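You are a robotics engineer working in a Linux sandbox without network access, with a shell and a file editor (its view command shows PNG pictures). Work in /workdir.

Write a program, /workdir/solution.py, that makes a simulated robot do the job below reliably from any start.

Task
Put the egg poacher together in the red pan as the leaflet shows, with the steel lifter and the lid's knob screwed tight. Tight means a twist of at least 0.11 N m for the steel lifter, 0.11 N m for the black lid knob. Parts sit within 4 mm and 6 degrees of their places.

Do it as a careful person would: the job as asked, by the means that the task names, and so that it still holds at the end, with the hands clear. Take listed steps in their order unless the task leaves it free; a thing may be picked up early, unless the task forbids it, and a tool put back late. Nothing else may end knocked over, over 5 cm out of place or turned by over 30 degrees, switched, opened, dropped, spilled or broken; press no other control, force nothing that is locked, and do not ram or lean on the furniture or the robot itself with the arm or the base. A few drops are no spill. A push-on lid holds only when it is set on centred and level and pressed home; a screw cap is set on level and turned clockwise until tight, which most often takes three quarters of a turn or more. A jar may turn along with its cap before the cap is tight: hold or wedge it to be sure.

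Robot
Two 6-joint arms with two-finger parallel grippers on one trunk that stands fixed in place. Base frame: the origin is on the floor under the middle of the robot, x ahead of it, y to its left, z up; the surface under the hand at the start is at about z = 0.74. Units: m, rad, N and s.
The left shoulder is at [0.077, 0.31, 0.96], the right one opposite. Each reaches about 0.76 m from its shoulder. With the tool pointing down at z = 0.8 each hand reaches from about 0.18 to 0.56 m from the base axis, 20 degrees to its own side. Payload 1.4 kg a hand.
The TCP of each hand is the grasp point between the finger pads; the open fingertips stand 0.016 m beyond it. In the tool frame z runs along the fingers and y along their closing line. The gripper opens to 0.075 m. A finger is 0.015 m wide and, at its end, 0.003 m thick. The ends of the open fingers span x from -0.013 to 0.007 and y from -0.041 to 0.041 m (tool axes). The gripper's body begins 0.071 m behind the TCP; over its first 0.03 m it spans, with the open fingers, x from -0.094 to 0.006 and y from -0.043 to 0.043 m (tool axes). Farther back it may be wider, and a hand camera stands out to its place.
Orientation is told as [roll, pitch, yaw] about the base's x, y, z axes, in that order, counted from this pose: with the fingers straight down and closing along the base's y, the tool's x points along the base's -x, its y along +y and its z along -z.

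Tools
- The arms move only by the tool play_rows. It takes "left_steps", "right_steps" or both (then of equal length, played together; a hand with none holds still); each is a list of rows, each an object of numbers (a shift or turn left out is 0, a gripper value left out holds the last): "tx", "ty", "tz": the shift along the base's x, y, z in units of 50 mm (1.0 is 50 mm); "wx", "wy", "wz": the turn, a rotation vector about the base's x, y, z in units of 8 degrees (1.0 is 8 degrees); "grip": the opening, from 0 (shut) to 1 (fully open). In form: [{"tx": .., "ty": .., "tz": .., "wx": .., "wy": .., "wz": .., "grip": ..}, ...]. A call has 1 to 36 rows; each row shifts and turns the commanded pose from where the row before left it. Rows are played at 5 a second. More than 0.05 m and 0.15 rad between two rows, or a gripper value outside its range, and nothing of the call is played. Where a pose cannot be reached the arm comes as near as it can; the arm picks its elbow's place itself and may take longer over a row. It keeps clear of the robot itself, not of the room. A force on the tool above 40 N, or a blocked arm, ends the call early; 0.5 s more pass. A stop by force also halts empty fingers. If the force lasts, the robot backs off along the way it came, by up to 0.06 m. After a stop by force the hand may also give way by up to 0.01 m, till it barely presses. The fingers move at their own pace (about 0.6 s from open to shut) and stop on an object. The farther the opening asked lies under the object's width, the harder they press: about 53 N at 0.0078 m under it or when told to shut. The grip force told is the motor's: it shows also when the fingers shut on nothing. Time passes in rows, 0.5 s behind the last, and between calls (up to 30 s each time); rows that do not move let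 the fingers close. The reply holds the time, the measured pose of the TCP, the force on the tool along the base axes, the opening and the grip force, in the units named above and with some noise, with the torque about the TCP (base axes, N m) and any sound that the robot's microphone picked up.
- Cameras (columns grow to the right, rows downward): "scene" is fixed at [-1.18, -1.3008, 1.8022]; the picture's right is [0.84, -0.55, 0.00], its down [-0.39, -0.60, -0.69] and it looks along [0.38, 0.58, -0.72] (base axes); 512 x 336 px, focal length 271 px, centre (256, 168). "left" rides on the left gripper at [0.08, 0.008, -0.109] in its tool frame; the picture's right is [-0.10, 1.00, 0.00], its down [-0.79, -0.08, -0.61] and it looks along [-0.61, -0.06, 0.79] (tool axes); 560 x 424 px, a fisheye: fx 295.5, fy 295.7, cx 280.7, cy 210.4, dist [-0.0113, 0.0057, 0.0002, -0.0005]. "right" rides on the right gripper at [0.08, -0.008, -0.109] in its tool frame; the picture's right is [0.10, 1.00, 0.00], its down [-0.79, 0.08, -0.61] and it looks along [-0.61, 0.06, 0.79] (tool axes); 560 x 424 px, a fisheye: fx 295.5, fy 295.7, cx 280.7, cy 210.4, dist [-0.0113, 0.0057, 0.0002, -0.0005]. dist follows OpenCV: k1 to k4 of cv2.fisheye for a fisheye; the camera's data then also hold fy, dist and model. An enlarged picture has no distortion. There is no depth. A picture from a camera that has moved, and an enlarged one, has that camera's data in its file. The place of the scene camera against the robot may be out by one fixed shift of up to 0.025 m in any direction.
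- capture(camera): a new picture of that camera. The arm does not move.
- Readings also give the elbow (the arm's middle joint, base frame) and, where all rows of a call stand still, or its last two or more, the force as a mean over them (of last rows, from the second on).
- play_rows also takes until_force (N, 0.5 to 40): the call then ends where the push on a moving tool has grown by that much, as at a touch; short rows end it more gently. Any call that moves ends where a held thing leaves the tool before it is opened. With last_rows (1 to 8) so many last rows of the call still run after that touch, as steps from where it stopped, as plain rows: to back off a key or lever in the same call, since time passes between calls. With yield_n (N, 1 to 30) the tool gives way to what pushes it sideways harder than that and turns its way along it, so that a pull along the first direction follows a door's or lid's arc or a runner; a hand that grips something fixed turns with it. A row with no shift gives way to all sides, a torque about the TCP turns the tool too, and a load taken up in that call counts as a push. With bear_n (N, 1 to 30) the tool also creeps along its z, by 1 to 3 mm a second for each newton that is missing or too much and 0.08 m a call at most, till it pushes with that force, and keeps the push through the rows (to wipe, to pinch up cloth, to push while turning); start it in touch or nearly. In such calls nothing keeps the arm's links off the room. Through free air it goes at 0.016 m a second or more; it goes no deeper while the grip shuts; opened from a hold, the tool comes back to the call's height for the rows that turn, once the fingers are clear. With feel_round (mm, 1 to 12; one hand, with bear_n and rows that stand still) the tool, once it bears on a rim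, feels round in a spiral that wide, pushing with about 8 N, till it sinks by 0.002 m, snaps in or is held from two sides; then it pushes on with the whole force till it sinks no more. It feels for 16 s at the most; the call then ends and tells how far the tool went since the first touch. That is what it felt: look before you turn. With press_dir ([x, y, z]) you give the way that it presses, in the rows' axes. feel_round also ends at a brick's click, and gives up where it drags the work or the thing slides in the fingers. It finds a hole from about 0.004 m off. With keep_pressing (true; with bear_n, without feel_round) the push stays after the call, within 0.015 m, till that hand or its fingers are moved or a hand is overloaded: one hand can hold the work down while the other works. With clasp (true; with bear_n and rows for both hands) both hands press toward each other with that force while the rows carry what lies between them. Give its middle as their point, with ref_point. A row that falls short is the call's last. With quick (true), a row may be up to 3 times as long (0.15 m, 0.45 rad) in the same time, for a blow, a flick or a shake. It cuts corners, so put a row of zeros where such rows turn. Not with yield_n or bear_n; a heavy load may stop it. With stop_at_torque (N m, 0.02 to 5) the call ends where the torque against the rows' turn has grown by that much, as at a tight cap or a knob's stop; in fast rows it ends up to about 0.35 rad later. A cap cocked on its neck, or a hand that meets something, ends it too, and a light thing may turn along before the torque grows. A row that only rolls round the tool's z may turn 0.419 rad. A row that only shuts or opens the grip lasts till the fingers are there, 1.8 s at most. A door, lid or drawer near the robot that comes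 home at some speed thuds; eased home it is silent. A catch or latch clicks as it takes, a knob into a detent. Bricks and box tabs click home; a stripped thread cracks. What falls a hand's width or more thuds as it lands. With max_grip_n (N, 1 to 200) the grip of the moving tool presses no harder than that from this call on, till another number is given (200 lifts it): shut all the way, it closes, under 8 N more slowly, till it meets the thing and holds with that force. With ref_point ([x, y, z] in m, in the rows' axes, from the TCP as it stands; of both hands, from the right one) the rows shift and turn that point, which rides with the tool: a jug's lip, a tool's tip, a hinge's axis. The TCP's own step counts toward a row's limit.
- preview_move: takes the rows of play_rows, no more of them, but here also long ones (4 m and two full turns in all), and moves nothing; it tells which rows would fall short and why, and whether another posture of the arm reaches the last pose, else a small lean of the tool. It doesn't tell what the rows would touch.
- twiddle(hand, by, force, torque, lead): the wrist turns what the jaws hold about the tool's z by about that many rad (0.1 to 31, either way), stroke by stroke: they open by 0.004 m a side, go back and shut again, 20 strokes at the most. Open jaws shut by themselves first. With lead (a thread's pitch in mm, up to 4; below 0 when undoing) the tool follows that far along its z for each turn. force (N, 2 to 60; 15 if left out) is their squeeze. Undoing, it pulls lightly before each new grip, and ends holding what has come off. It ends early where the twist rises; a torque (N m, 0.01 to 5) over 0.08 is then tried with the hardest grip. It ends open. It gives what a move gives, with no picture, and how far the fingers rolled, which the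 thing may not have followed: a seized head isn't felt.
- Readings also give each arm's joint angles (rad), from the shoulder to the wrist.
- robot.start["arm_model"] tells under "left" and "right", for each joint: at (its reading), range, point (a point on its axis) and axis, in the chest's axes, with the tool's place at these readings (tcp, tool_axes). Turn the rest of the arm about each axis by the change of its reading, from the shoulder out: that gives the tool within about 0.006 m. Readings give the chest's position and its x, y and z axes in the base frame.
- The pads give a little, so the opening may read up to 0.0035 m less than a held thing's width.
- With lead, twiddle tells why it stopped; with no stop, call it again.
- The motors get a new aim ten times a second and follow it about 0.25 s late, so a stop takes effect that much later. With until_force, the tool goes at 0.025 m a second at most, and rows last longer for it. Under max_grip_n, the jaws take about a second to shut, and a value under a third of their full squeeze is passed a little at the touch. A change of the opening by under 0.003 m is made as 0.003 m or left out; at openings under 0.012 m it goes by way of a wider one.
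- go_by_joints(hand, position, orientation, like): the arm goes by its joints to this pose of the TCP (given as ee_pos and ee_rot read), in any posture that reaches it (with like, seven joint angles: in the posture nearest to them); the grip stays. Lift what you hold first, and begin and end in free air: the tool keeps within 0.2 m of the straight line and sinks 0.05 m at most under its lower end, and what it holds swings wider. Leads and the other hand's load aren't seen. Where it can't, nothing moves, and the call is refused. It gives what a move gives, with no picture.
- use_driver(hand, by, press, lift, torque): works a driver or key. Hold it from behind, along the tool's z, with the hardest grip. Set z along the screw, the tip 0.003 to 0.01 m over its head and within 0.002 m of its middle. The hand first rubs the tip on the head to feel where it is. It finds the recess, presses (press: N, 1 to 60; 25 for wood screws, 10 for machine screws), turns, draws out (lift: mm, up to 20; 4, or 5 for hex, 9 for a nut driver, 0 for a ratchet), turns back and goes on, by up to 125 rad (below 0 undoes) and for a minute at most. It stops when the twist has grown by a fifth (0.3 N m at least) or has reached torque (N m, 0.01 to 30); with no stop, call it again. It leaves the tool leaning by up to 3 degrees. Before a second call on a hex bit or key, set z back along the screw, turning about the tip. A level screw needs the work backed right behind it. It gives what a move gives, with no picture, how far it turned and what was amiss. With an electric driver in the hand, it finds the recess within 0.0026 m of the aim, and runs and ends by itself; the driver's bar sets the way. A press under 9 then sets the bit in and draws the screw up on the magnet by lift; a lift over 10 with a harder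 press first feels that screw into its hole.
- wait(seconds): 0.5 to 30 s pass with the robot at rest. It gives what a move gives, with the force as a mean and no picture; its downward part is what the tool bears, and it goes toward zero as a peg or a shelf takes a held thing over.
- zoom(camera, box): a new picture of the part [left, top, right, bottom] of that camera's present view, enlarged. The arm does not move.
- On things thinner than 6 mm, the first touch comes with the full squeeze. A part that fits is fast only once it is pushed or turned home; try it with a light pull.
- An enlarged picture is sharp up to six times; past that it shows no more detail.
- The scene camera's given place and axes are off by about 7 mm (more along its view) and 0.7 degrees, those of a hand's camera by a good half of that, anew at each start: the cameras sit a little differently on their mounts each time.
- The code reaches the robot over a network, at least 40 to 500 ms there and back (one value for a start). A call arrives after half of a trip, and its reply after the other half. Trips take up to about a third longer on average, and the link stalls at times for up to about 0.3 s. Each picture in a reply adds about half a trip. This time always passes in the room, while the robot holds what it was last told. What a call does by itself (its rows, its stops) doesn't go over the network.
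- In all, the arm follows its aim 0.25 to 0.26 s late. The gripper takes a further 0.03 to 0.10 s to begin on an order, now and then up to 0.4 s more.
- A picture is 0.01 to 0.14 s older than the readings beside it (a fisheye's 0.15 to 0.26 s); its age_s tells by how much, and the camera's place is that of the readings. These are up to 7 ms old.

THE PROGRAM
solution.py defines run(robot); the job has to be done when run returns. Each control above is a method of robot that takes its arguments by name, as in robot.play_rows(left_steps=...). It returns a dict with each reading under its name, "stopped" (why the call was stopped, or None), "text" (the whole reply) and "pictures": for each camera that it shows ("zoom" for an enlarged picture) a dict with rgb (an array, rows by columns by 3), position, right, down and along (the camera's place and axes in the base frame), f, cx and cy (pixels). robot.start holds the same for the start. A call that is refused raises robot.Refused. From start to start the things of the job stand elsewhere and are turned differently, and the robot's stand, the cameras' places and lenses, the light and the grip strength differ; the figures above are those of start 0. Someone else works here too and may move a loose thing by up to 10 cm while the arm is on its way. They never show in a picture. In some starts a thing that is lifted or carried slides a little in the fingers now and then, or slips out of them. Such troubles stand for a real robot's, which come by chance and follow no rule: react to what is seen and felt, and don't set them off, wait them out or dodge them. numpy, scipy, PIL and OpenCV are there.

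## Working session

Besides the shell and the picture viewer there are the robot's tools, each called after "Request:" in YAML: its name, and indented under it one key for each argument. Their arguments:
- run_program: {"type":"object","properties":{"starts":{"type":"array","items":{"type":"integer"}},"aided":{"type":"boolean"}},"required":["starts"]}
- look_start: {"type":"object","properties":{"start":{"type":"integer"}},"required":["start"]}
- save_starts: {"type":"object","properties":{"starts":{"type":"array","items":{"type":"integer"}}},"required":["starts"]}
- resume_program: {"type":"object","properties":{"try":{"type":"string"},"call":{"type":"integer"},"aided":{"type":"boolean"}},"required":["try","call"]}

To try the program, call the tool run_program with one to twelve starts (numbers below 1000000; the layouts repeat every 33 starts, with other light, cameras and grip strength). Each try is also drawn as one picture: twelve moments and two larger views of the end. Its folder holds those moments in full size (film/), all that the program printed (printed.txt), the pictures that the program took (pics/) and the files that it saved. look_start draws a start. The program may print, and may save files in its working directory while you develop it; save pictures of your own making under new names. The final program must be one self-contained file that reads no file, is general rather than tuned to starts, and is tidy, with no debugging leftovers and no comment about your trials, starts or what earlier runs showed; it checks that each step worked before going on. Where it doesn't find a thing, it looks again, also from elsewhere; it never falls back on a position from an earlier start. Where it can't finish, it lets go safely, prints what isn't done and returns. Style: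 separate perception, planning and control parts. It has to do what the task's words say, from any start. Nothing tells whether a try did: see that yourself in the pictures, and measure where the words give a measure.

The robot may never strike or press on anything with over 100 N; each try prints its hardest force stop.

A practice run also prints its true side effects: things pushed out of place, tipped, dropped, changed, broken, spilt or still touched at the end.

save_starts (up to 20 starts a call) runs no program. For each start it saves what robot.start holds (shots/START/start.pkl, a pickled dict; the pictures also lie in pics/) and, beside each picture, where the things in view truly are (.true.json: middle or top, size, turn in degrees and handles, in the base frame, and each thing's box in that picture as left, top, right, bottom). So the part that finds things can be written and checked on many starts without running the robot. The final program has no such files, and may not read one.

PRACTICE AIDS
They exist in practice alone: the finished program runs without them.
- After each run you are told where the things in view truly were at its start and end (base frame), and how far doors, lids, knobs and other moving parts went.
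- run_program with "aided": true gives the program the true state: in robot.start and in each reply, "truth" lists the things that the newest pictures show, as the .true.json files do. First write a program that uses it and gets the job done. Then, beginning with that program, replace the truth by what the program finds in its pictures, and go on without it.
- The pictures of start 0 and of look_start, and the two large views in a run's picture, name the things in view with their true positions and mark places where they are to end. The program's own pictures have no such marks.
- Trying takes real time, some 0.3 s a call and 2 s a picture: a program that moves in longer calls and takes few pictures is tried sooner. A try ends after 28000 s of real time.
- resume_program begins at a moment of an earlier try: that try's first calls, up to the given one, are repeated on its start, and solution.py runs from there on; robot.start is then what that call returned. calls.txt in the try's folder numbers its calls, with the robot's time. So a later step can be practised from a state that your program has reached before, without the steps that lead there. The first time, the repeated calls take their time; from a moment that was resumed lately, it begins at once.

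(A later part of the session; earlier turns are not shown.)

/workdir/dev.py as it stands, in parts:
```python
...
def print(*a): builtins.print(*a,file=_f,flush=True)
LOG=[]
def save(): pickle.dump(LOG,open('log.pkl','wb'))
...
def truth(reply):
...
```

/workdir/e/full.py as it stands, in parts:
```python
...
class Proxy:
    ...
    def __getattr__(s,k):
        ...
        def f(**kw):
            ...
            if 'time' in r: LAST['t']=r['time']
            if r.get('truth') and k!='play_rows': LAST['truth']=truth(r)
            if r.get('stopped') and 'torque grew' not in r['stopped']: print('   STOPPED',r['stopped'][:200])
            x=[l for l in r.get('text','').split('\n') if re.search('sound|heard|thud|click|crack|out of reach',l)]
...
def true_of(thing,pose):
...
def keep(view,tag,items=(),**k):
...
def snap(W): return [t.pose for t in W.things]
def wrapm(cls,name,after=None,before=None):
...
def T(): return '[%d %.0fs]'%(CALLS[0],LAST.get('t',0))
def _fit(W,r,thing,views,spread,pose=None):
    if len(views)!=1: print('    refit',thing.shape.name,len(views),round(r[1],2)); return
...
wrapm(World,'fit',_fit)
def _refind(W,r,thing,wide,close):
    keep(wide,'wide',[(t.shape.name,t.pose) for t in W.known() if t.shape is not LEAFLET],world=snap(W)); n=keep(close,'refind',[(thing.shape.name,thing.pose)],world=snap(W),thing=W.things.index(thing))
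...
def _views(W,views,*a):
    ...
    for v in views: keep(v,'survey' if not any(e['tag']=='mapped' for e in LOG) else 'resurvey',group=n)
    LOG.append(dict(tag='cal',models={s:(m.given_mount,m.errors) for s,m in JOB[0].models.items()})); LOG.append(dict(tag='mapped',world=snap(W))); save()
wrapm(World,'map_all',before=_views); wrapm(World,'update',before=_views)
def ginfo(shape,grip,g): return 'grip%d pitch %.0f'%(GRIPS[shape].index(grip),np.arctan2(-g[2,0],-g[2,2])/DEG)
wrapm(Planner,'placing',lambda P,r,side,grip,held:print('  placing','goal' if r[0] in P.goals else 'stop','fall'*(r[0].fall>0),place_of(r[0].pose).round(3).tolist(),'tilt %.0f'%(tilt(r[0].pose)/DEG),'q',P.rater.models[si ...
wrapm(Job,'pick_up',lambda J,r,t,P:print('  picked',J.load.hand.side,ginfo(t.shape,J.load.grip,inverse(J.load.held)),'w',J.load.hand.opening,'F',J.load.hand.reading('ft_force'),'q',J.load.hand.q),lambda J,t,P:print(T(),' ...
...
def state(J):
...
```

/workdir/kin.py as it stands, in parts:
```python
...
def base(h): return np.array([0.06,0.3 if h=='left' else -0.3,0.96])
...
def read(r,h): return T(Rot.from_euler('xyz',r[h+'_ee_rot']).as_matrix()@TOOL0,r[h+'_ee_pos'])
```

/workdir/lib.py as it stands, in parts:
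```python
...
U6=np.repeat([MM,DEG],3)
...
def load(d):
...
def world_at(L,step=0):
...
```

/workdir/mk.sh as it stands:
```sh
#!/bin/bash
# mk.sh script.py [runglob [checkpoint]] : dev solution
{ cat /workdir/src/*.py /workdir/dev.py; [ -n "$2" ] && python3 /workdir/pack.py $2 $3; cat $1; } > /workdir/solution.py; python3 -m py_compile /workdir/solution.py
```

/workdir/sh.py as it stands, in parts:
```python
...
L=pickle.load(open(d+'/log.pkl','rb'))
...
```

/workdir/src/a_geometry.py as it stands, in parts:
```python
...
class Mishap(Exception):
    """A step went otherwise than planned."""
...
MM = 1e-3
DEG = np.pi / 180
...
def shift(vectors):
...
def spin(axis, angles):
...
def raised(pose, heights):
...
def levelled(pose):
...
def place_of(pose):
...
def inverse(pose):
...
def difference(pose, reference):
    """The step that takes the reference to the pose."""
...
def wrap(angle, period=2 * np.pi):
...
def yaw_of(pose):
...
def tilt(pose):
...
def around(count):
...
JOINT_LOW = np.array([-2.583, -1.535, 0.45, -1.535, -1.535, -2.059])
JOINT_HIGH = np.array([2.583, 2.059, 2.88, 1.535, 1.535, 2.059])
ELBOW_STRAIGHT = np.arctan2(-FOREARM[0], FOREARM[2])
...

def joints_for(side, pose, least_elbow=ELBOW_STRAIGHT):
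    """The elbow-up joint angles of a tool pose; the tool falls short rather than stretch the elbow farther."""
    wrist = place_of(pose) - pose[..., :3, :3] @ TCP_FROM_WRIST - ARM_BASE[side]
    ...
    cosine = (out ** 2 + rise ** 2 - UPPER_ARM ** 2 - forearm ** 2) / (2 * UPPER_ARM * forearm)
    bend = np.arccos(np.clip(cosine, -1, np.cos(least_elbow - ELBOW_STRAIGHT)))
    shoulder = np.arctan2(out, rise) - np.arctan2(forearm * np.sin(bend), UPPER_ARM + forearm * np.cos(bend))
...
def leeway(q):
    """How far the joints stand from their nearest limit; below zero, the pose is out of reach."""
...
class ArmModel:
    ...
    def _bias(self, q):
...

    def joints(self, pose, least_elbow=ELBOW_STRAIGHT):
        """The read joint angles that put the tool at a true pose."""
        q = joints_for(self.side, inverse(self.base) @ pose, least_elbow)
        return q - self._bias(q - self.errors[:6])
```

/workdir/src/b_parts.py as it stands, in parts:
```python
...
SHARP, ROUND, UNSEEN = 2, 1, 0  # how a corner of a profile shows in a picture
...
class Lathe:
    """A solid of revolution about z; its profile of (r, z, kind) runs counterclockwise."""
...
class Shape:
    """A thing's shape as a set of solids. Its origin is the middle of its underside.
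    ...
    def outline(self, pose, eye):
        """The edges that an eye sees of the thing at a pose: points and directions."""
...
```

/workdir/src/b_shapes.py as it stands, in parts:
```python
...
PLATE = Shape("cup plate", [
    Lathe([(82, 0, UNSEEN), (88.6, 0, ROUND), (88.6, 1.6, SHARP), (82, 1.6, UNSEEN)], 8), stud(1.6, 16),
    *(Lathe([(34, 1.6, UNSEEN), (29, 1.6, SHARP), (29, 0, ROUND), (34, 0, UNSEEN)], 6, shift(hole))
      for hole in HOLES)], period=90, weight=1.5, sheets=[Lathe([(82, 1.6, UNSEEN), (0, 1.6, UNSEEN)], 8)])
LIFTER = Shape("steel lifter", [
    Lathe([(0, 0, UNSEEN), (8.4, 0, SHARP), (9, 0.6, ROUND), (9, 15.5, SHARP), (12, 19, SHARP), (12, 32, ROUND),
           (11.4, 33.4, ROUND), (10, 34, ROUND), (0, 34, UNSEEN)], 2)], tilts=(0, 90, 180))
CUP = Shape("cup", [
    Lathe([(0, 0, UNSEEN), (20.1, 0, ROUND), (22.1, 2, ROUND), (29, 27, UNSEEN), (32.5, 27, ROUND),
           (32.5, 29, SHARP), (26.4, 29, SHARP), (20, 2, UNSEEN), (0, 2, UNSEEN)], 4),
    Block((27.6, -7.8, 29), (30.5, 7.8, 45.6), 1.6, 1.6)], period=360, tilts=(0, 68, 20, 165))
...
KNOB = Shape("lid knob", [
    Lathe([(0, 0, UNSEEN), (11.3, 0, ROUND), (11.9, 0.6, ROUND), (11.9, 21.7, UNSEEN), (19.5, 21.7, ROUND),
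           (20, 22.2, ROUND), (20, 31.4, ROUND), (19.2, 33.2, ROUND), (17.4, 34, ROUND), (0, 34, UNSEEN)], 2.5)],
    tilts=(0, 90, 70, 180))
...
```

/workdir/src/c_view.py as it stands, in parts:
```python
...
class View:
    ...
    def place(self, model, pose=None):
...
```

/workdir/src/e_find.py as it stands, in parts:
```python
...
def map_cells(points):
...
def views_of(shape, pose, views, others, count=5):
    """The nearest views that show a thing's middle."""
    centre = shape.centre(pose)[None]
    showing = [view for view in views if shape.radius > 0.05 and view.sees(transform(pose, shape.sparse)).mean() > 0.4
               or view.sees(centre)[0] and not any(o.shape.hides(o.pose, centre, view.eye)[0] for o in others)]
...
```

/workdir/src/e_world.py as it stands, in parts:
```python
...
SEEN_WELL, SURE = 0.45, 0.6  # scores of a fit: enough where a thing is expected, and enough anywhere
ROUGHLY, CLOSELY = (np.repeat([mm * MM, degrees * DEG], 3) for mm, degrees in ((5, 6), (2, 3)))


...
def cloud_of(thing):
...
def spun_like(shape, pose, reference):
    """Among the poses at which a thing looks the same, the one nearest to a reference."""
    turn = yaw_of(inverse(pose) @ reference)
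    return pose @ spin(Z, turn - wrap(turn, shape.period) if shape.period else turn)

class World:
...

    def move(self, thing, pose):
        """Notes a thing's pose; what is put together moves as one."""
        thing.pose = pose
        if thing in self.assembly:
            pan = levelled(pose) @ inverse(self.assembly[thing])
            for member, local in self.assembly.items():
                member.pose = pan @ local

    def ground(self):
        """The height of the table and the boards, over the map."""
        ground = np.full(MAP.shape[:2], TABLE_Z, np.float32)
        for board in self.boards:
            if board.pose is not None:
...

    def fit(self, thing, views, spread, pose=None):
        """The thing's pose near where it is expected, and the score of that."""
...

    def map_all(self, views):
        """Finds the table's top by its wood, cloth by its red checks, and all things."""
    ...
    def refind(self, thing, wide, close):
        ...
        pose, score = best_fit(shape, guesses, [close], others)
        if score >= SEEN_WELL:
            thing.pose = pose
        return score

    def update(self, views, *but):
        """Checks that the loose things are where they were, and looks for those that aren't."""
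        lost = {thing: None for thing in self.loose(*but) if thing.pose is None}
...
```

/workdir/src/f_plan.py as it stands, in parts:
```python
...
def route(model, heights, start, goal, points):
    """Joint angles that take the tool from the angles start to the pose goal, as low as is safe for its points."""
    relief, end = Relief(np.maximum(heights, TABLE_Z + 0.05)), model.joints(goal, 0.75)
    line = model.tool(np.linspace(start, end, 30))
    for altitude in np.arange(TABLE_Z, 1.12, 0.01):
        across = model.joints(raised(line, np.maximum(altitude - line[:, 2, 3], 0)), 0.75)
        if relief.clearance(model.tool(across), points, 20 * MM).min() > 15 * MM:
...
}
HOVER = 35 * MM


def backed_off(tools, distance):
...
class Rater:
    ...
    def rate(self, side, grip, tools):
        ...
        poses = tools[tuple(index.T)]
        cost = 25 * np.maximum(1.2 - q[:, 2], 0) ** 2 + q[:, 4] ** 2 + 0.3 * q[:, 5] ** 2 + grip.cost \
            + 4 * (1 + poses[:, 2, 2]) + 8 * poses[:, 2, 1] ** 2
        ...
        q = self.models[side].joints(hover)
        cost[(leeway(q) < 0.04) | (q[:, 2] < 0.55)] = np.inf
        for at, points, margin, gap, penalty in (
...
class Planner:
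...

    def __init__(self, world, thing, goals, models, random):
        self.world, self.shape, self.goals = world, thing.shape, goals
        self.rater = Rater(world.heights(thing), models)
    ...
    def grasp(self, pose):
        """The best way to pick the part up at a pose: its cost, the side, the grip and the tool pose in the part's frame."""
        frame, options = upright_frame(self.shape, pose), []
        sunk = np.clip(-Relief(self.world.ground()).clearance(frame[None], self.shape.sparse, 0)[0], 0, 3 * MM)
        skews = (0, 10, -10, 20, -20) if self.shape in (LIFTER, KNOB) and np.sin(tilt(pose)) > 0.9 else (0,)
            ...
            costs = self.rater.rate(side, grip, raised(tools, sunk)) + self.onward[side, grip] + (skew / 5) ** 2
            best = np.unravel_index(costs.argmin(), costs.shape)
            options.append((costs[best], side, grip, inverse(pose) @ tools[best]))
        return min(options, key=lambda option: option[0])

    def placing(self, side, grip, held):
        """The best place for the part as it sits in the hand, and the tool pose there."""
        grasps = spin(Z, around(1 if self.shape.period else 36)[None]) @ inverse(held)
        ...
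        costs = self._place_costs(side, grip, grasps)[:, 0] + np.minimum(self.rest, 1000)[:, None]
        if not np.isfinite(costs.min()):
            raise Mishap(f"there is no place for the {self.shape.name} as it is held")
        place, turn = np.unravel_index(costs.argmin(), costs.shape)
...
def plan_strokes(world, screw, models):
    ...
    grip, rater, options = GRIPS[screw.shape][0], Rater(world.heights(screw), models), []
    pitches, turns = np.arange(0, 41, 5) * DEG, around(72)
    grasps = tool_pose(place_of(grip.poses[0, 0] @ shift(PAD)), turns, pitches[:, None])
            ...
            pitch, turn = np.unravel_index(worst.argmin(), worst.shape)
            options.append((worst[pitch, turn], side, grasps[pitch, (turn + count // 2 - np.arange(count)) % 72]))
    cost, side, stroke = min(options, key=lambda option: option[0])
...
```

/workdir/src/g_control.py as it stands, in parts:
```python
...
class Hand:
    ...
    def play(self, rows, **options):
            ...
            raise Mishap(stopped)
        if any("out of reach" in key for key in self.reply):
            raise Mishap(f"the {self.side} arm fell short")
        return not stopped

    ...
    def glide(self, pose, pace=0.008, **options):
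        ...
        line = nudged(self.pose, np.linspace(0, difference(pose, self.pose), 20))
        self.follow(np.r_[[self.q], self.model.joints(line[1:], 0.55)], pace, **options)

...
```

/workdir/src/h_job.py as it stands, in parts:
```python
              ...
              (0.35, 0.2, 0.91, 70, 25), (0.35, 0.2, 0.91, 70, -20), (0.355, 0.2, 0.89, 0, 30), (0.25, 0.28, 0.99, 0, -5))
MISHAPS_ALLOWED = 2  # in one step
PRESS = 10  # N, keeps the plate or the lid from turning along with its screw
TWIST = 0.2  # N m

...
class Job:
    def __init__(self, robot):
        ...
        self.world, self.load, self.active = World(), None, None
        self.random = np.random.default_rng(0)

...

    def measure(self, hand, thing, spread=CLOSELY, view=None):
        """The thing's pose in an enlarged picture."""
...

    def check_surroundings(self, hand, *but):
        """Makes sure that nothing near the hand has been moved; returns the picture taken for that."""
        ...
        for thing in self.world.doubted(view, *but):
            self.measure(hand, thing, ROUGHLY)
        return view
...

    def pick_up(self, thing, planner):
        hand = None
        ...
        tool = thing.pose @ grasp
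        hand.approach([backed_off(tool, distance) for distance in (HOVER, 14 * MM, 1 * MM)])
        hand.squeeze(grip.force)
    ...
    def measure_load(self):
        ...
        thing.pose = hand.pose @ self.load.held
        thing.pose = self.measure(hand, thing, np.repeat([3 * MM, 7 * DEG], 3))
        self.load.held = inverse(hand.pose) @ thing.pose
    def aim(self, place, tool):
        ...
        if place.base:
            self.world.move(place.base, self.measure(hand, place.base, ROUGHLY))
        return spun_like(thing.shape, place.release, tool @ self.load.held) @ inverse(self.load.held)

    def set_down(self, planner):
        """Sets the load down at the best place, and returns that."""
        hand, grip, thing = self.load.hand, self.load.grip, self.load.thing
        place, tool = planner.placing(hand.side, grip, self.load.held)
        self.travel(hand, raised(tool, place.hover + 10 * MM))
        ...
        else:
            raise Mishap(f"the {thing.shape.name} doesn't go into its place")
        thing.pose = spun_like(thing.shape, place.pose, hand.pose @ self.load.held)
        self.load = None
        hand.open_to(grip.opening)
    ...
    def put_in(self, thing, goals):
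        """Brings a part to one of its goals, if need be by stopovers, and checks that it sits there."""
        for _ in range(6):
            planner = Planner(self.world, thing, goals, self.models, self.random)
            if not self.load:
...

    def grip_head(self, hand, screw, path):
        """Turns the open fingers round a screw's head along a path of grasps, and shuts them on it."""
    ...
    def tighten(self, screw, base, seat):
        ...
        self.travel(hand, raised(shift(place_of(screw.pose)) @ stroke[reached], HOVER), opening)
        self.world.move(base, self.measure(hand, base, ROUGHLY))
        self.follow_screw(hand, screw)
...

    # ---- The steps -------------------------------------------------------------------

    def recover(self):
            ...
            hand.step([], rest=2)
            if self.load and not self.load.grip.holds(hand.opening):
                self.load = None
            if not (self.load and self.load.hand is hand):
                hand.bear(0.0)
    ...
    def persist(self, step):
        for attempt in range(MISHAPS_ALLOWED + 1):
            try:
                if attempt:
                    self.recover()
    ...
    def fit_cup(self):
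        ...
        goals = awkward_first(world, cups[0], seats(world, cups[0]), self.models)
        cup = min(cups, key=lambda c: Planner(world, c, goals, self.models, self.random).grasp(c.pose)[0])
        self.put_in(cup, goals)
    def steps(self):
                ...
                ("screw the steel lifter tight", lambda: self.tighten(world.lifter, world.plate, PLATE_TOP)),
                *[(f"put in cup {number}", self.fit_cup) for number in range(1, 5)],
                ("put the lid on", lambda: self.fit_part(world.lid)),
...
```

View /workdir/v/a.png

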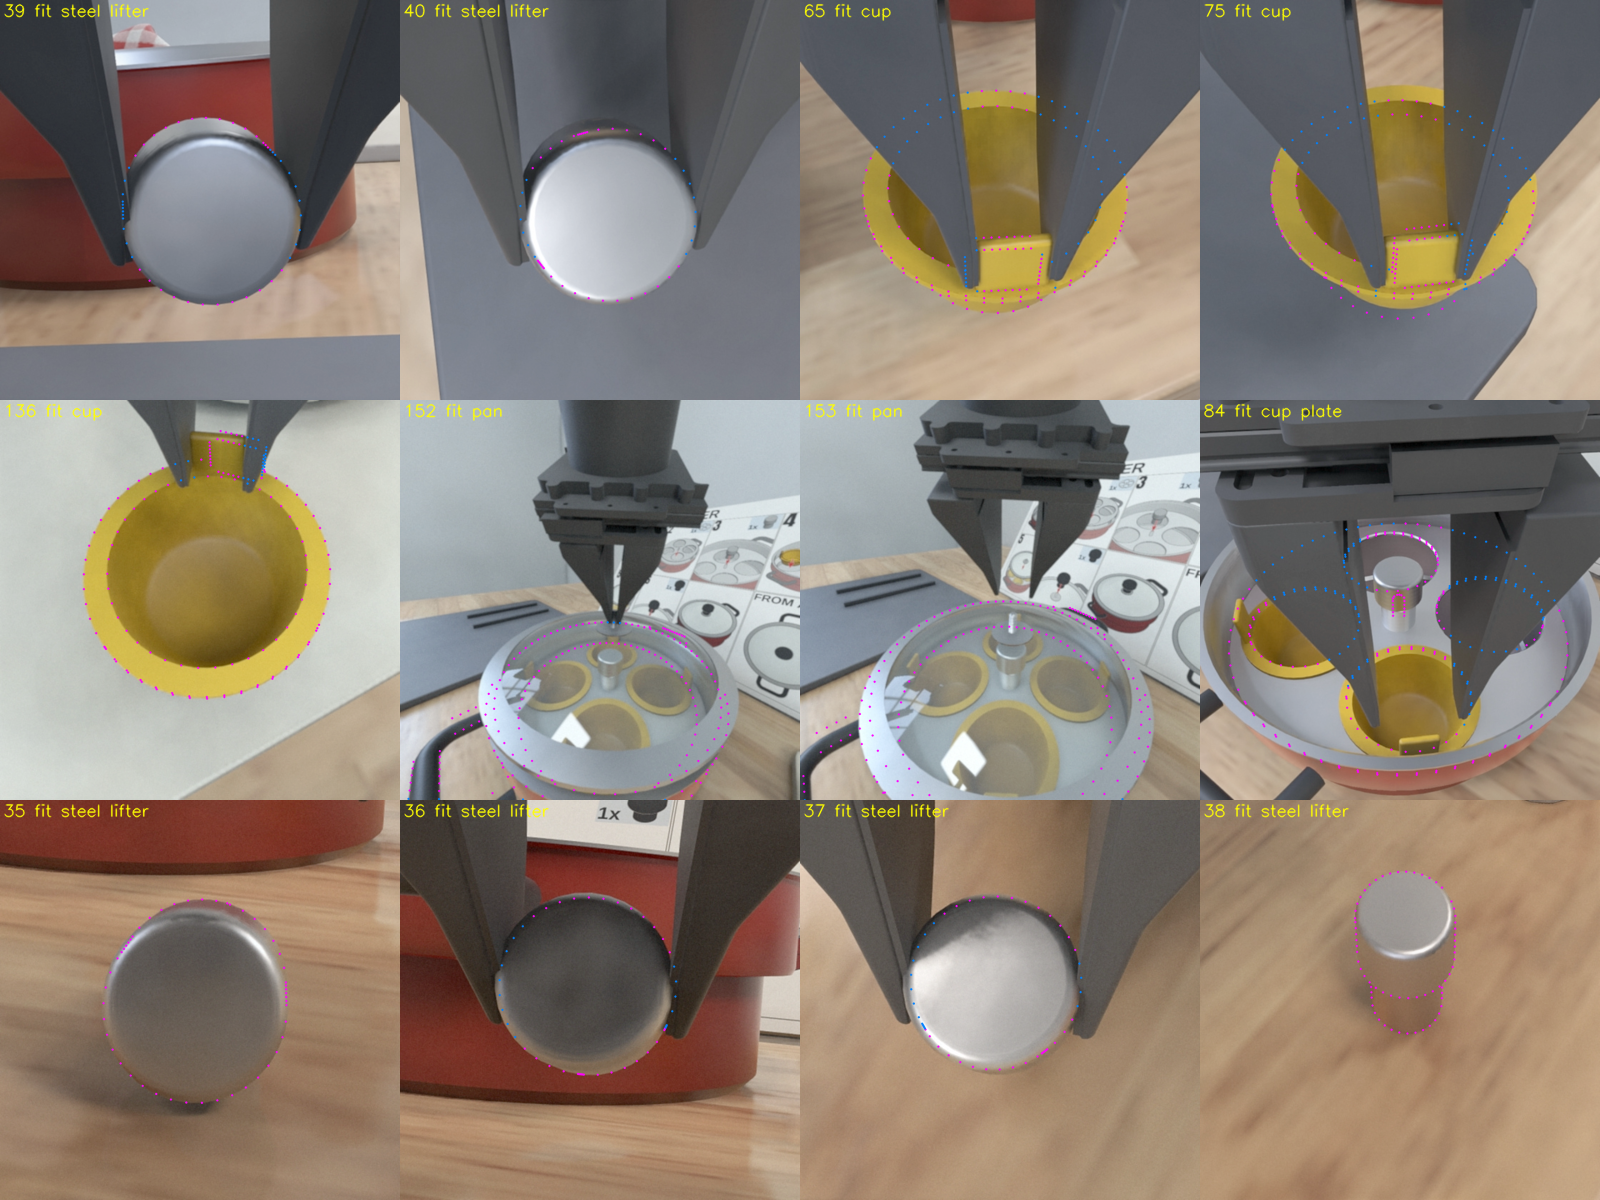

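```bash
cd /workdir; cp -r src src_old3; cat > ed.py <<'EOF'
def sub(f,a,b,n=1):
    p='/workdir/'+f; s=open(p).read()
    assert s.count(a)>=1, (f,a)
    assert n==0 or s.count(a)==n, (f,a,s.count(a))
    open(p,'w').write(s.replace(a,b))
def between(f,a,b,new):
    p='/workdir/'+f; s=open(p).read(); i=s.index(a); j=s.index(b,i) if b else len(s)
    open(p,'w').write(s[:i]+new+s[j:])
EOF
cat > /tmp/e1.py <<'EOF'
from ed import *
G='src/a_geometry.py'
sub(G,'''def joints_for(side, pose, least_elbow=ELBOW_STRAIGHT):
    """The elbow-up joint angles of a tool pose; the tool falls short rather than stretch the elbow farther."""''',
'''def joints_for(side, pose, elbow_range=(ELBOW_STRAIGHT, np.pi + ELBOW_STRAIGHT)):
    """The elbow-up joint angles of a tool pose; the tool falls short rather than leave the elbow's range."""''')
sub(G,"bend = np.arccos(np.clip(cosine, -1, np.cos(least_elbow - ELBOW_STRAIGHT)))","bend = np.clip(np.arccos(np.clip(cosine, -1, 1)), *np.subtract(elbow_range, ELBOW_STRAIGHT))")
sub(G,'''    def joints(self, pose, least_elbow=ELBOW_STRAIGHT):
        """The read joint angles that put the tool at a true pose."""
        q = joints_for(self.side, inverse(self.base) @ pose, least_elbow)
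        return q - self._bias(q - self.errors[:6])
''','''    def joints(self, pose, *elbow_range):
        """The read joint angles that put the tool at a true pose."""
        q = joints_for(self.side, inverse(self.base) @ pose, *elbow_range)
        return q - self._bias(q - self.errors[:6])

    def nearest_joints(self, pose, least_elbow):
        """Joint angles within their ranges that bring the tool near a pose."""
        q = self.joints(pose, (least_elbow, JOINT_HIGH[2] - 0.06))
        return np.clip(q, JOINT_LOW + 0.02, JOINT_HIGH - 0.02)
''')
P='src/f_plan.py'
sub(P,"model.joints(goal, 0.75)","model.nearest_joints(goal, 0.75)")
sub(P,"model.joints(raised(line, np.maximum(altitude - line[:, 2, 3], 0)), 0.75)","model.nearest_joints(raised(line, np.maximum(altitude - line[:, 2, 3], 0)), 0.75)")
sub(P,"cost[(leeway(q) < 0.04) | (q[:, 2] < 0.55)] = np.inf","cost[(leeway(q) < 0.07) | (q[:, 2] < 0.55)] = np.inf")
sub(P,"cost = 25 * np.maximum(1.2 - q[:, 2], 0) ** 2 +","cost = 25 * (np.clip(q[:, 2], 1.2, 2.4) - q[:, 2]) ** 2 +")
sub(P,'''    def __init__(self, world, thing, goals, models, random):
        self.world, self.shape, self.goals = world, thing.shape, goals''','''    def __init__(self, world, thing, goals, models, random, whim=0.0):
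        self.world, self.shape, self.goals = world, thing.shape, goals
        self.random, self.whim = random.integers(1 << 30), whim''')
sub(P,'''        frame, options = upright_frame(self.shape, pose), []
''','''        frame, options, random = upright_frame(self.shape, pose), [], np.random.default_rng(self.random)
''')
sub(P,'''            best = np.unravel_index(costs.argmin(), costs.shape)
''','''            costs += self.whim * (random.random() + random.random(costs.shape[1]))
            best = np.unravel_index(costs.argmin(), costs.shape)
''')
sub(P,'''    def placing(self, side, grip, held):
        """The best place for the part as it sits in the hand, and the tool pose there."""''','''    def placing(self, side, grip, held, aside=False):
        """The best place for the part as it sits in the hand, or the best stopover, and the tool pose there."""''')
sub(P,'''        if not np.isfinite(costs.min()):
            raise Mishap(f"there is no place''','''        costs[:len(self.goals) * aside] = np.inf
        if not np.isfinite(costs.min(initial=np.inf)):
            raise Mishap(f"there is no place''')
C='src/g_control.py'
sub(C,"self.model.joints(line[1:], 0.55)","self.model.nearest_joints(line[1:], 0.55)")
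sub(C,'''        if any("out of reach" in key for key in self.reply):
            raise Mishap(f"the {self.side} arm fell short")
''','')
F='src/e_find.py'
sub(F,'''    centre = shape.centre(pose)[None]
    showing''','''    if len(views) == 1:
        return views
    centre = shape.centre(pose)[None]
    showing''')
W='src/e_world.py'
sub(W,'''ROUGHLY, CLOSELY = (np.repeat([mm * MM, degrees * DEG], 3) for mm, degrees in ((5, 6), (2, 3)))
''','''
# How far a thing may be from its expected pose: along x, y and z, and turned about them.
ROUGHLY, AT_REST, HELD = np.array([(5, 5, 5, 6, 6, 6), (3, 3, 1.2, 1, 1, 3), (1, 1, 1, 1.5, 1.5, 1.5)]) * np.repeat([MM, DEG], 3)
''')
between(W,"    def move(self, thing, pose):","    def ground(self):",'''    def move(self, thing, pose):
        """Notes a thing's pose. What is put together moves as one, but the plate may turn in the pan."""
        if thing not in self.assembly:
            thing.pose = pose
            return
        pan = levelled(pose) if thing is self.pan else shift(place_of(pose) - place_of(thing.pose)) @ self.pan.pose
        turn = spin(Z, yaw_of(pose) - yaw_of(thing.pose) if thing is self.plate else 0.0)
        for member, local in self.assembly.items():
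            self.assembly[member] = local if member is self.pan else turn @ local
            member.pose = pan @ self.assembly[member]

''')
sub(W,'''    def map_all(self, views):''','''    def grounded(self, thing, eye):
        """The pose of a small part, whose distance is hard to see, slid along the line of sight onto the ground."""
        points, ray = cloud_of(thing), thing.centre - eye
        gap = (points[:, 2] - self.ground()[map_cells(points)]).min()
        return shift(-ray / ray[2] * gap * (thing.shape in (LIFTER, KNOB) and abs(gap) < 8 * MM)) @ thing.pose

    def measure(self, thing, view, spread):
        """A thing's pose in one picture and its score: the expected pose refined, unless another fits clearly better."""
        expected = self.fit(thing, [view], spread, self.grounded(thing, view.eye) if spread is AT_REST else None)
        other = best_fit(thing.shape, [thing.pose], [view], self.known(thing))
        return other if other[1] > expected[1] + 0.07 else expected

    def map_all(self, views):''')
between(W,"        if score >= SEEN_WELL:\n            thing.pose = pose\n","    def update(self",'''        if score >= SEEN_WELL:
            self.move(thing, pose)
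            self.move(thing, self.measure(thing, close, AT_REST)[0])
        return score

''')
J='src/h_job.py'
sub(J,"MISHAPS_ALLOWED = 2 ","MISHAPS_ALLOWED = 4 ")
sub(J,"TWIST = 0.2 ","TWIST = 0.18 ")
between(J,"    def measure(self, hand","    def check_surroundings",'''    def measure(self, hand, thing, spread=AT_REST, view=None):
        """The thing's pose in an enlarged picture."""
        pose, score = self.world.measure(thing, view or self.zoom_on(hand, thing, 10 * MM), spread)
        if score < SEEN_WELL:
            raise Mishap(f"the {thing.shape.name} isn't where it was expected")
        return pose

''')
sub(J,"self.measure(hand, thing, ROUGHLY)","self.world.move(thing, self.measure(hand, thing))")
sub(J,"self.measure(hand, thing, np.repeat([3 * MM, 7 * DEG], 3))","self.measure(hand, thing, HELD)")
sub(J,"self.measure(hand, place.base, ROUGHLY)","self.measure(hand, place.base)")
sub(J,"self.measure(hand, base, ROUGHLY)","self.measure(hand, base)")
sub(J,"self.random = np.random.default_rng(0)","self.random, self.mishaps = np.random.default_rng(0), 0")
sub(J,'''    def set_down(self, planner):
        """Sets the load down at the best place, and returns that."""''','''    def set_down(self, planner, aside=False):
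        """Sets the load down at the best place and returns that; what doesn't go in there is put aside."""''')
sub(J,"planner.placing(hand.side, grip, self.load.held)","planner.placing(hand.side, grip, self.load.held, aside)")
sub(J,'''        else:
            raise Mishap(f"the {thing.shape.name} doesn't go into its place")
''','''        else:
            if not place.base:
                raise Mishap(f"something is in the way of the {thing.shape.name}")
            hand.glide(raised(tool, place.hover), rest=2)
            return self.set_down(planner, aside=True)
''')
sub(J,'''        for _ in range(6):
            planner = Planner(self.world, thing, goals, self.models, self.random)''','''        for _ in range(7):
            planner = self.planner(thing, goals)''')
sub(J,'''    def pick_up(self, thing, planner):''','''    def planner(self, thing, goals):
        """A planner that, the more has gone wrong, is the more inclined to try other ways."""
        return Planner(self.world, thing, goals, self.models, self.random, 2.0 * max(0, self.mishaps - 1))

    def pick_up(self, thing, planner):''')
sub(J,"Planner(world, c, goals, self.models, self.random).grasp","self.planner(c, goals).grasp")
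between(J,"    def grip_head(self","    # ---- The steps",'''    def hover_over(self, screw, base):
        """Takes the hand that can best turn a screw over it; returns the hand and its stroke round the screw."""
        side, stroke = plan_strokes(self.world, screw, self.models)
        hand, above = self.hands[side], raised(stroke[len(stroke) // 2], HOVER)
        self.travel(hand, shift(place_of(screw.pose)) @ above, GRIPS[screw.shape][0].opening)
        self.world.move(base, self.measure(hand, base))
        self.follow_screw(hand, screw)
        return hand, stroke

    def follow_screw(self, hand, screw):
        """Notes how far a screw has sunk, and how it has shifted with all that it stands on."""
        pose = self.measure(hand, screw)
        self.world.mount(screw, raised(screw.pose, pose[2, 3] - screw.pose[2, 3]))
        self.world.move(screw, pose)

    @staticmethod
    def grip_head(hand, screw, path):
        """Turns the open fingers round a screw's head along a path of grasps, and shuts them on it."""
        tools = shift(place_of(screw.pose)) @ path
        if hand.pose[2, 3] > tools[0, 2, 3] + HOVER / 2:
            hand.approach(raised(tools[0], DESCENT))
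        if len(tools) > 1:
            hand.follow(np.r_[[hand.q], hand.model.joints(tools)])
            hand.settle(tools[-1], within=0.8 * MM)
        hand.squeeze(200)
        if not GRIPS[screw.shape][0].holds(hand.opening):
            raise Mishap(f"the fingers missed the {screw.shape.name}")

    def tighten(self, screw, base, seat):
        """Turns a screw in, stroke by stroke, till a fresh grip can't turn it any farther."""
        hand, stroke = self.hover_over(screw, base)
        reached = len(stroke) // 2
        for count in range(1, int(9 * 2 * np.pi / STROKE_STEP / len(stroke)) + 2):
            self.grip_head(hand, screw, stroke[reached::-1])
            start = hand.pose
            hand.bear(-PRESS)
            free = hand.follow(hand.model.joints(shift(place_of(screw.pose)) @ stroke), rest=2, stop_at_torque=TWIST)
            turned = np.pi / 2 - wrap(yaw_of(hand.pose) - yaw_of(start) + np.pi / 2)
            hand.bear(0.0)
            hand.open_to(GRIPS[screw.shape][0].opening)
            reached = int(np.clip(round(turned / STROKE_STEP), 0, len(stroke) - 1))
            if not free and turned < 20 * DEG:
                break
            if count % 3 == 0:
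                self.follow_screw(hand, screw)
        else:
            raise Mishap(f"the {screw.shape.name} doesn't come tight")
        hand.glide(raised(hand.pose, HOVER), rest=2)
        miss = self.misfit(hand, screw, Place(shift(seat * Z), base=base))
        self.world.mount(screw, raised(base.pose, seat))
        if miss[2] > 2 * MM:
            raise Mishap(f"the {screw.shape.name} sticks before it is home")

    def square_plate(self):
        """Turns the plate back by its tight lifter, as far as it has turned in the pan."""
        world = self.world
        for _ in range(5):
            hand, stroke = self.hover_over(world.lifter, world.plate)
            view = self.zoom_on(hand, world.pan, 0)
            for thing in (world.pan, world.plate):
                world.move(thing, self.measure(hand, thing, view=view))
            skew = wrap(yaw_of(world.plate.pose) - yaw_of(world.pan.pose), PLATE.period)
            if abs(skew) < 1.5 * DEG:
                return
            self.follow_screw(hand, world.lifter)
            half, axis = len(stroke) // 2, shift(place_of(world.lifter.pose))
            self.grip_head(hand, world.lifter, stroke[half:half + 1])
            turn = spin(Z, np.clip(-skew, -half * STROKE_STEP, half * STROKE_STEP))
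            hand.approach([axis @ turn @ inverse(axis) @ hand.pose], within=1 * MM)
            hand.open_to(GRIPS[LIFTER][0].opening)
            hand.glide(raised(hand.pose, HOVER))
            world.move(world.plate, world.plate.pose @ turn)
        raise Mishap("the cup plate doesn't turn into its place")

''')
sub(J,"[backed_off(tool, distance) for distance in (HOVER, 14 * MM, 1 * MM)]","[backed_off(tool, distance) for distance in DESCENT]")
sub(J,"PRESS = 10 ","DESCENT = np.array([HOVER, 14 * MM, 1 * MM])  # the heights at which the hand rests on its way to a grasp\nPRESS = 10 ")
sub(P,"HOVER = 35 * MM\n","HOVER = 35 * MM\nSTROKE_STEP = 5 * DEG\n")
sub(P,"np.arange(0, 41, 5) * DEG, around(72)","np.arange(0, 41, 5) * DEG, np.arange(0, 2 * np.pi - 1e-6, STROKE_STEP)")
sub(P,"- np.arange(count)) % 72]","- np.arange(count)) % len(turns)]")
sub(J,'''            if self.load and not self.load.grip.holds(hand.opening):
                self.load = None
''','''            if self.load and self.load.hand is hand and not self.load.grip.holds(hand.opening):
                self.load.thing.pose, self.load = None, None
''')
sub(J,"for attempt in range(MISHAPS_ALLOWED + 1):\n            try:\n                if attempt:","for self.mishaps in range(MISHAPS_ALLOWED + 1):\n            try:\n                if self.mishaps:")
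sub(J,'''                *[(f"put in cup''','''                ("square the cup plate in the pan", self.square_plate),
                *[(f"put in cup''')
E='e/full.py'
between(E,"def _fit(W","def _refind",'''def _measure(W,r,thing,view,spread):
    n=keep(view,'fit '+thing.shape.name,[(thing.shape.name,r[0])],world=snap(W),thing=W.things.index(thing),spread=spread,truth=LAST.get('truth'))
    print('    #%d'%n,'held' if spread is HELD else 'fit',thing.shape.name,'s%.2f'%r[1],'LOOSE %.2f'%LAST['s']*int(r[1]!=LAST['s']),'moved',(difference(r[0],thing.pose)/U6).round(1),'y%.1f t%.1f'%(yaw_of(r[0])/DEG,tilt(r[0])/DEG),true_of(thing,r[0]))
wrapm(World,'measure',_measure)
def _fit(W,r,thing,views,spread,pose=None):
    LAST['s']=r[1]
    if len(views)!=1: print('    refit',thing.shape.name,len(views),round(r[1],2))
    elif views[0].lens is not None: print('    watch',thing.shape.name,round(r[1],2))
wrapm(World,'fit',_fit)
''')
sub(E,"lambda P,r,side,grip,held:","lambda P,r,side,grip,held,*a:")
sub(E,"LOG.append(dict(tag='cal',models={s:(m.given_mount,m.errors) for s,m in JOB[0].models.items()})); LOG.append(dict(tag='mapped',world=snap(W))); save()","LOG.append(dict(tag='cal',models={s:(m.given_mount,m.errors) for s,m in JOB[0].models.items()})); LOG.append(dict(tag='mapped',world=snap(W),state=state(JOB[0]),truth=dict(LAST.get('all',{})))); save()")
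sub(E,"LAST['truth']=truth(r)\n","LAST['truth']=truth(r); LAST.setdefault('all',{}).update({k:v for k,v in truth(r).items() if k!='poaching cup' or len(v)==4})\n")
sub(E,"print('   STOPPED',r['stopped'][:200])","print(T(),'STOPPED',r['stopped'][:200])")
EOF
PYTHONPATH=. python3 /tmp/e1.py && ./mk.sh e/full.py
cat > t22.py <<'EOF'
# re-measure logged fits with the new measure()
import sys; sys.argv=['x',sys.argv[1],'0']+sys.argv[2:]
from sh import *
for a in sys.argv[3:]:
    i=int(a[:-1]); e=L[i]; W=world_at(L,0)
    for t,p in zip(W.things,e['world']): t.pose=p
    t=W.things[e['thing']]; v=view(i); t0=time.time()
    sp=HELD if a[-1]=='h' else AT_REST
    ex=W.fit(t,[v],sp,W.grounded(t,v.eye) if sp is AT_REST else None); ot=best_fit(t.shape,[t.pose],[v],W.known(t))
    print(i,t.shape.name,'exp %.2f'%ex[1],(difference(ex[0],t.pose)/U6).round(1),'oth %.2f'%ot[1],None if ot[0] is None else (difference(ot[0],t.pose)/U6).round(1),'%.1fs'%(time.time()-t0))
EOF
python3 t22.py 027_start0 22r 35r 39h 40h 65h 66h 75h 136h 84r 94r 152r 153r 58r; python3 t22.py 027_start3 35r 36h 37h; python3 t22.py 027_start2 62r
```

```text
22 steel lifter exp 0.29 [-0.   1.   1.8 -0.5 -0.   1.4] oth 0.30 [-2.4  0.5  1.1  1.1 -2.4 15.9] 0.2s
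35 steel lifter exp 0.72 [0.7 2.  6.1 1.7 0.3 1.2] oth 0.74 [0.8 1.9 5.6 2.3 0.5 1.2] 0.2s
39 steel lifter exp 0.85 [-0.7 -0.2 -0.1 -0.1 -0.1 -1. ] oth 0.83 [-0.9 -0.4 -0.  -0.4 -0.1 -1.4] 0.1s
40 steel lifter exp 0.73 [-1.2 -1.4 -1.5 -0.5  1.9  0. ] oth 0.80 [ -3.2  -9.2  -3.1 -13.9   5.9   0.4] 0.1s
65 cup exp 0.71 [ 0.9  0.1 -0.2 -0.  -0.6  0.4] oth 0.72 [ 0.9  0.2 -0.2  0.1 -0.6  1.1] 0.4s
66 cup exp 0.65 [ 1.   1.8 -0.2  0.  -0.   0.4] oth 0.72 [ 0.9  1.8 -0.2  0.1  0.1  3.7] 0.8s
75 cup exp 0.77 [-0.3 -1.9  1.8 -0.1  0.1  0.1] oth 0.78 [-0.4 -1.9  1.9 -1.   0.  85.1] 0.4s
136 cup exp 0.84 [-0.7  0.1 -0.2  0.1 -0.2 -0.4] oth 0.83 [-0.7  0.1 -0.2  0.1 -0.2 -1.4] 0.4s
84 cup plate exp 0.75 [-0.6  0.6 -0.1  0.3 -0.7 -0.1] oth 0.75 [-0.7  0.5 -0.1  0.3 -0.8 -0.1] 0.4s
94 cup plate exp 0.57 [-0.7  0.5  0.8  0.2 -1.2  2.5] oth 0.53 [-0.3  0.5  0.7 -0.2 -0.3 85.7] 0.5s
152 pan exp 0.69 [-0.8  1.1 -0.4  0.1  0.7  0.9] oth 0.60 [ 0.2  1.8  2.1  0.7 -0.3  1.5] 0.8s
153 pan exp 0.86 [-1.4 -1.3  0.2 -0.   0.4  3.4] oth 0.82 [-0.  -4.2 -3.5 -2.3 -1.4 -1.4] 0.7s
58 cup plate exp 0.72 [-0.1  2.   0.   0.2 -0.6 -2.3] oth 0.74 [-0.2  2.2  0.3 -0.1 -1.4 -2.3] 0.5s
35 steel lifter exp 0.74 [ 0.6 -0.1 -0.5 -0.   0.   0.2] oth 0.74 [ 4.5  4.4 -3.5  0.9  1.8  6.5] 0.1s
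36 steel lifter exp 0.82 [-1.2  0.9 -0.2 -0.1  1.3  1. ] oth 0.91 [-0.9  1.  -0.8 -0.4  2.7  0.7] 0.1s
37 steel lifter exp 0.77 [ 0.1  0.7 -0.3  0.   0.2 -0. ] oth 0.79 [-2.2 -0.7 -6.6 -4.5  2.9  0.1] 0.1s
62 cup plate exp 0.41 [ 1.3 -1.   1.9  0.9 -0.6 -5.3] oth 0.50 [ 0.1 -1.4  4.  -0.5 -0.2 77.1] 0.4s
```

```bash
cd /workdir; cat > /tmp/e2.py <<'EOF'
from ed import *
W='src/e_world.py'
between(W,"    def fit(self, thing","    def grounded",'''    def looks(self, thing):
        """The shape that a thing shows; the rims of the cups in the plate count as part of that."""
        cups = [cup for cup in self.cups if cup in self.assembly and thing is self.plate]
        rims = [Lathe(CUP_RIM, 5, inverse(thing.pose) @ cup.pose) for cup in cups]
        return Shape(PLATE.name, PLATE.solids + rims) if rims else thing.shape

    def fit(self, thing, views, spread, pose=None):
        """The thing's pose near where it is expected, and the score of that."""
        limit = np.minimum(spread, np.repeat([1, 2 * spread[0] / thing.shape.radius], 3))
        reaches = np.geomspace(2.4 * spread[0], 1.5 * MM, 3)
        return fit(self.looks(thing), thing.pose if pose is None else pose, views, limit, self.known(thing), reaches)

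''')
between(W,"    def measure(self, thing","    def map_all",'''    def measure(self, thing, view, spread):
        """A thing's pose in one picture and its score: the expected pose refined, unless another fits clearly better."""
        shape, others = self.looks(thing), self.known(thing)
        pose, score = self.fit(thing, [view], spread, self.grounded(thing, view.eye) if spread is AT_REST else None)
        other, rival = best_fit(shape, [thing.pose, best_spin(shape, thing.pose, [view], others)], [view], others)
        if rival > score + len(shape.outline(pose, view.eye)[0]) ** -0.5:
            return spun_like(thing.shape, other, thing.pose), rival
        return pose, score

''')
sub(W,'''    turn = yaw_of(inverse(pose) @ reference)
''','''    turn = yaw_of(inverse(pose) @ reference)
''')
sub(W,'''            self.move(thing, pose)
            self.move(thing, self.measure''','''            self.move(thing, spun_like(shape, pose, thing.pose))
            self.move(thing, self.measure''')
S='src/b_shapes.py'
sub(S,'''CUP = Shape("cup", [
    Lathe([(0, 0, UNSEEN), (20.1, 0, ROUND), (22.1, 2, ROUND), (29, 27, UNSEEN), (32.5, 27, ROUND),
           (32.5, 29, SHARP), (26.4, 29, SHARP), (20, 2, UNSEEN), (0, 2, UNSEEN)], 4),''','''CUP_RIM = [(29, 27, UNSEEN), (32.5, 27, ROUND), (32.5, 29, SHARP), (26.4, 29, SHARP), (25.9, 27, UNSEEN)]
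CUP = Shape("cup", [
    Lathe([(0, 0, UNSEEN), (20.1, 0, ROUND), (22.1, 2, ROUND), *CUP_RIM[:-1], (20, 2, UNSEEN), (0, 2, UNSEEN)], 4),''')
sub('t22.py',"W=world_at(L,0)","W=world_at(L,max(x['state']['step'] for x in L[:i] if x['tag']=='state') if i>25 else 0)")
sub('t22.py',"ot=best_fit(t.shape,[t.pose],[v],W.known(t))","ot=W.measure(t,v,sp); print(len(W.looks(t).outline(t.pose,v.eye)[0]),end=' ')")
EOF
PYTHONPATH=. python3 /tmp/e2.py && ./mk.sh e/full.py; python3 t22.py 027_start0 40h 66h 75h 83r 84r 93r 94r 143r 144r 58r; python3 t22.py 027_start3 36h 37h; python3 t22.py 027_start2 62r; python3 sh.py 027_start2 54,62,61 3
```

```text
49 40 steel lifter exp 0.73 [-1.2 -1.4 -1.5 -0.5  1.9  0. ] oth 0.73 [-1.2 -1.4 -1.5 -0.5  1.9  0. ] 0.1s
166 66 cup exp 0.65 [ 1.   1.8 -0.2  0.  -0.   0.4] oth 0.65 [ 1.   1.8 -0.2  0.  -0.   0.4] 1.3s
167 75 cup exp 0.77 [-0.3 -1.9  1.8 -0.1  0.1  0.1] oth 0.77 [-0.3 -1.9  1.8 -0.1  0.1  0.1] 0.6s
338 83 cup plate exp 0.80 [-1.3 -0.3  0.4 -0.1 -0.6  0.6] oth 0.80 [-1.3 -0.3  0.4 -0.1 -0.6  0.6] 0.5s
339 84 cup plate exp 0.78 [-1.2  0.5  0.1  0.1 -1.1 -0. ] oth 0.78 [-1.2  0.5  0.1  0.1 -1.1 -0. ] 0.5s
384 93 cup plate exp 0.74 [ 1.1 -0.5 -1.4  0.2  0.5  0.9] oth 0.74 [ 1.1 -0.5 -1.4  0.2  0.5  0.9] 0.5s
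384 94 cup plate exp 0.76 [-0.2  0.7  0.8 -0.5  0.6  0.5] oth 0.76 [-0.2  0.7  0.8 -0.5  0.6  0.5] 0.5s
385 143 cup plate exp 0.76 [ 0.3  3.1  0.2  0.7  0.7 -1.2] oth 0.76 [ 0.3  3.1  0.2  0.7  0.7 -1.2] 0.6s
385 144 cup plate exp 0.78 [ 2.3  0.6  0.8  0.5  0.9 -1.8] oth 0.78 [ 2.3  0.6  0.8  0.5  0.9 -1.8] 0.7s
287 58 cup plate exp 0.72 [-0.1  2.   0.   0.2 -0.6 -2.3] oth 0.72 [-0.1  2.   0.   0.2 -0.6 -2.3] 0.7s
49 36 steel lifter exp 0.82 [-1.2  0.9 -0.2 -0.1  1.3  1. ] oth 0.82 [-1.2  0.9 -0.2 -0.1  1.3  1. ] 0.1s
49 37 steel lifter exp 0.77 [ 0.1  0.7 -0.3  0.   0.2 -0. ] oth 0.77 [ 0.1  0.7 -0.3  0.   0.2 -0. ] 0.1s
291 62 cup plate exp 0.41 [ 1.3 -1.   1.9  0.9 -0.6 -5.3] oth 0.66 [  3.2   1.8   1.4  -0.1  -0.1 -10.3] 1.1s
[54, 62, 61]
```

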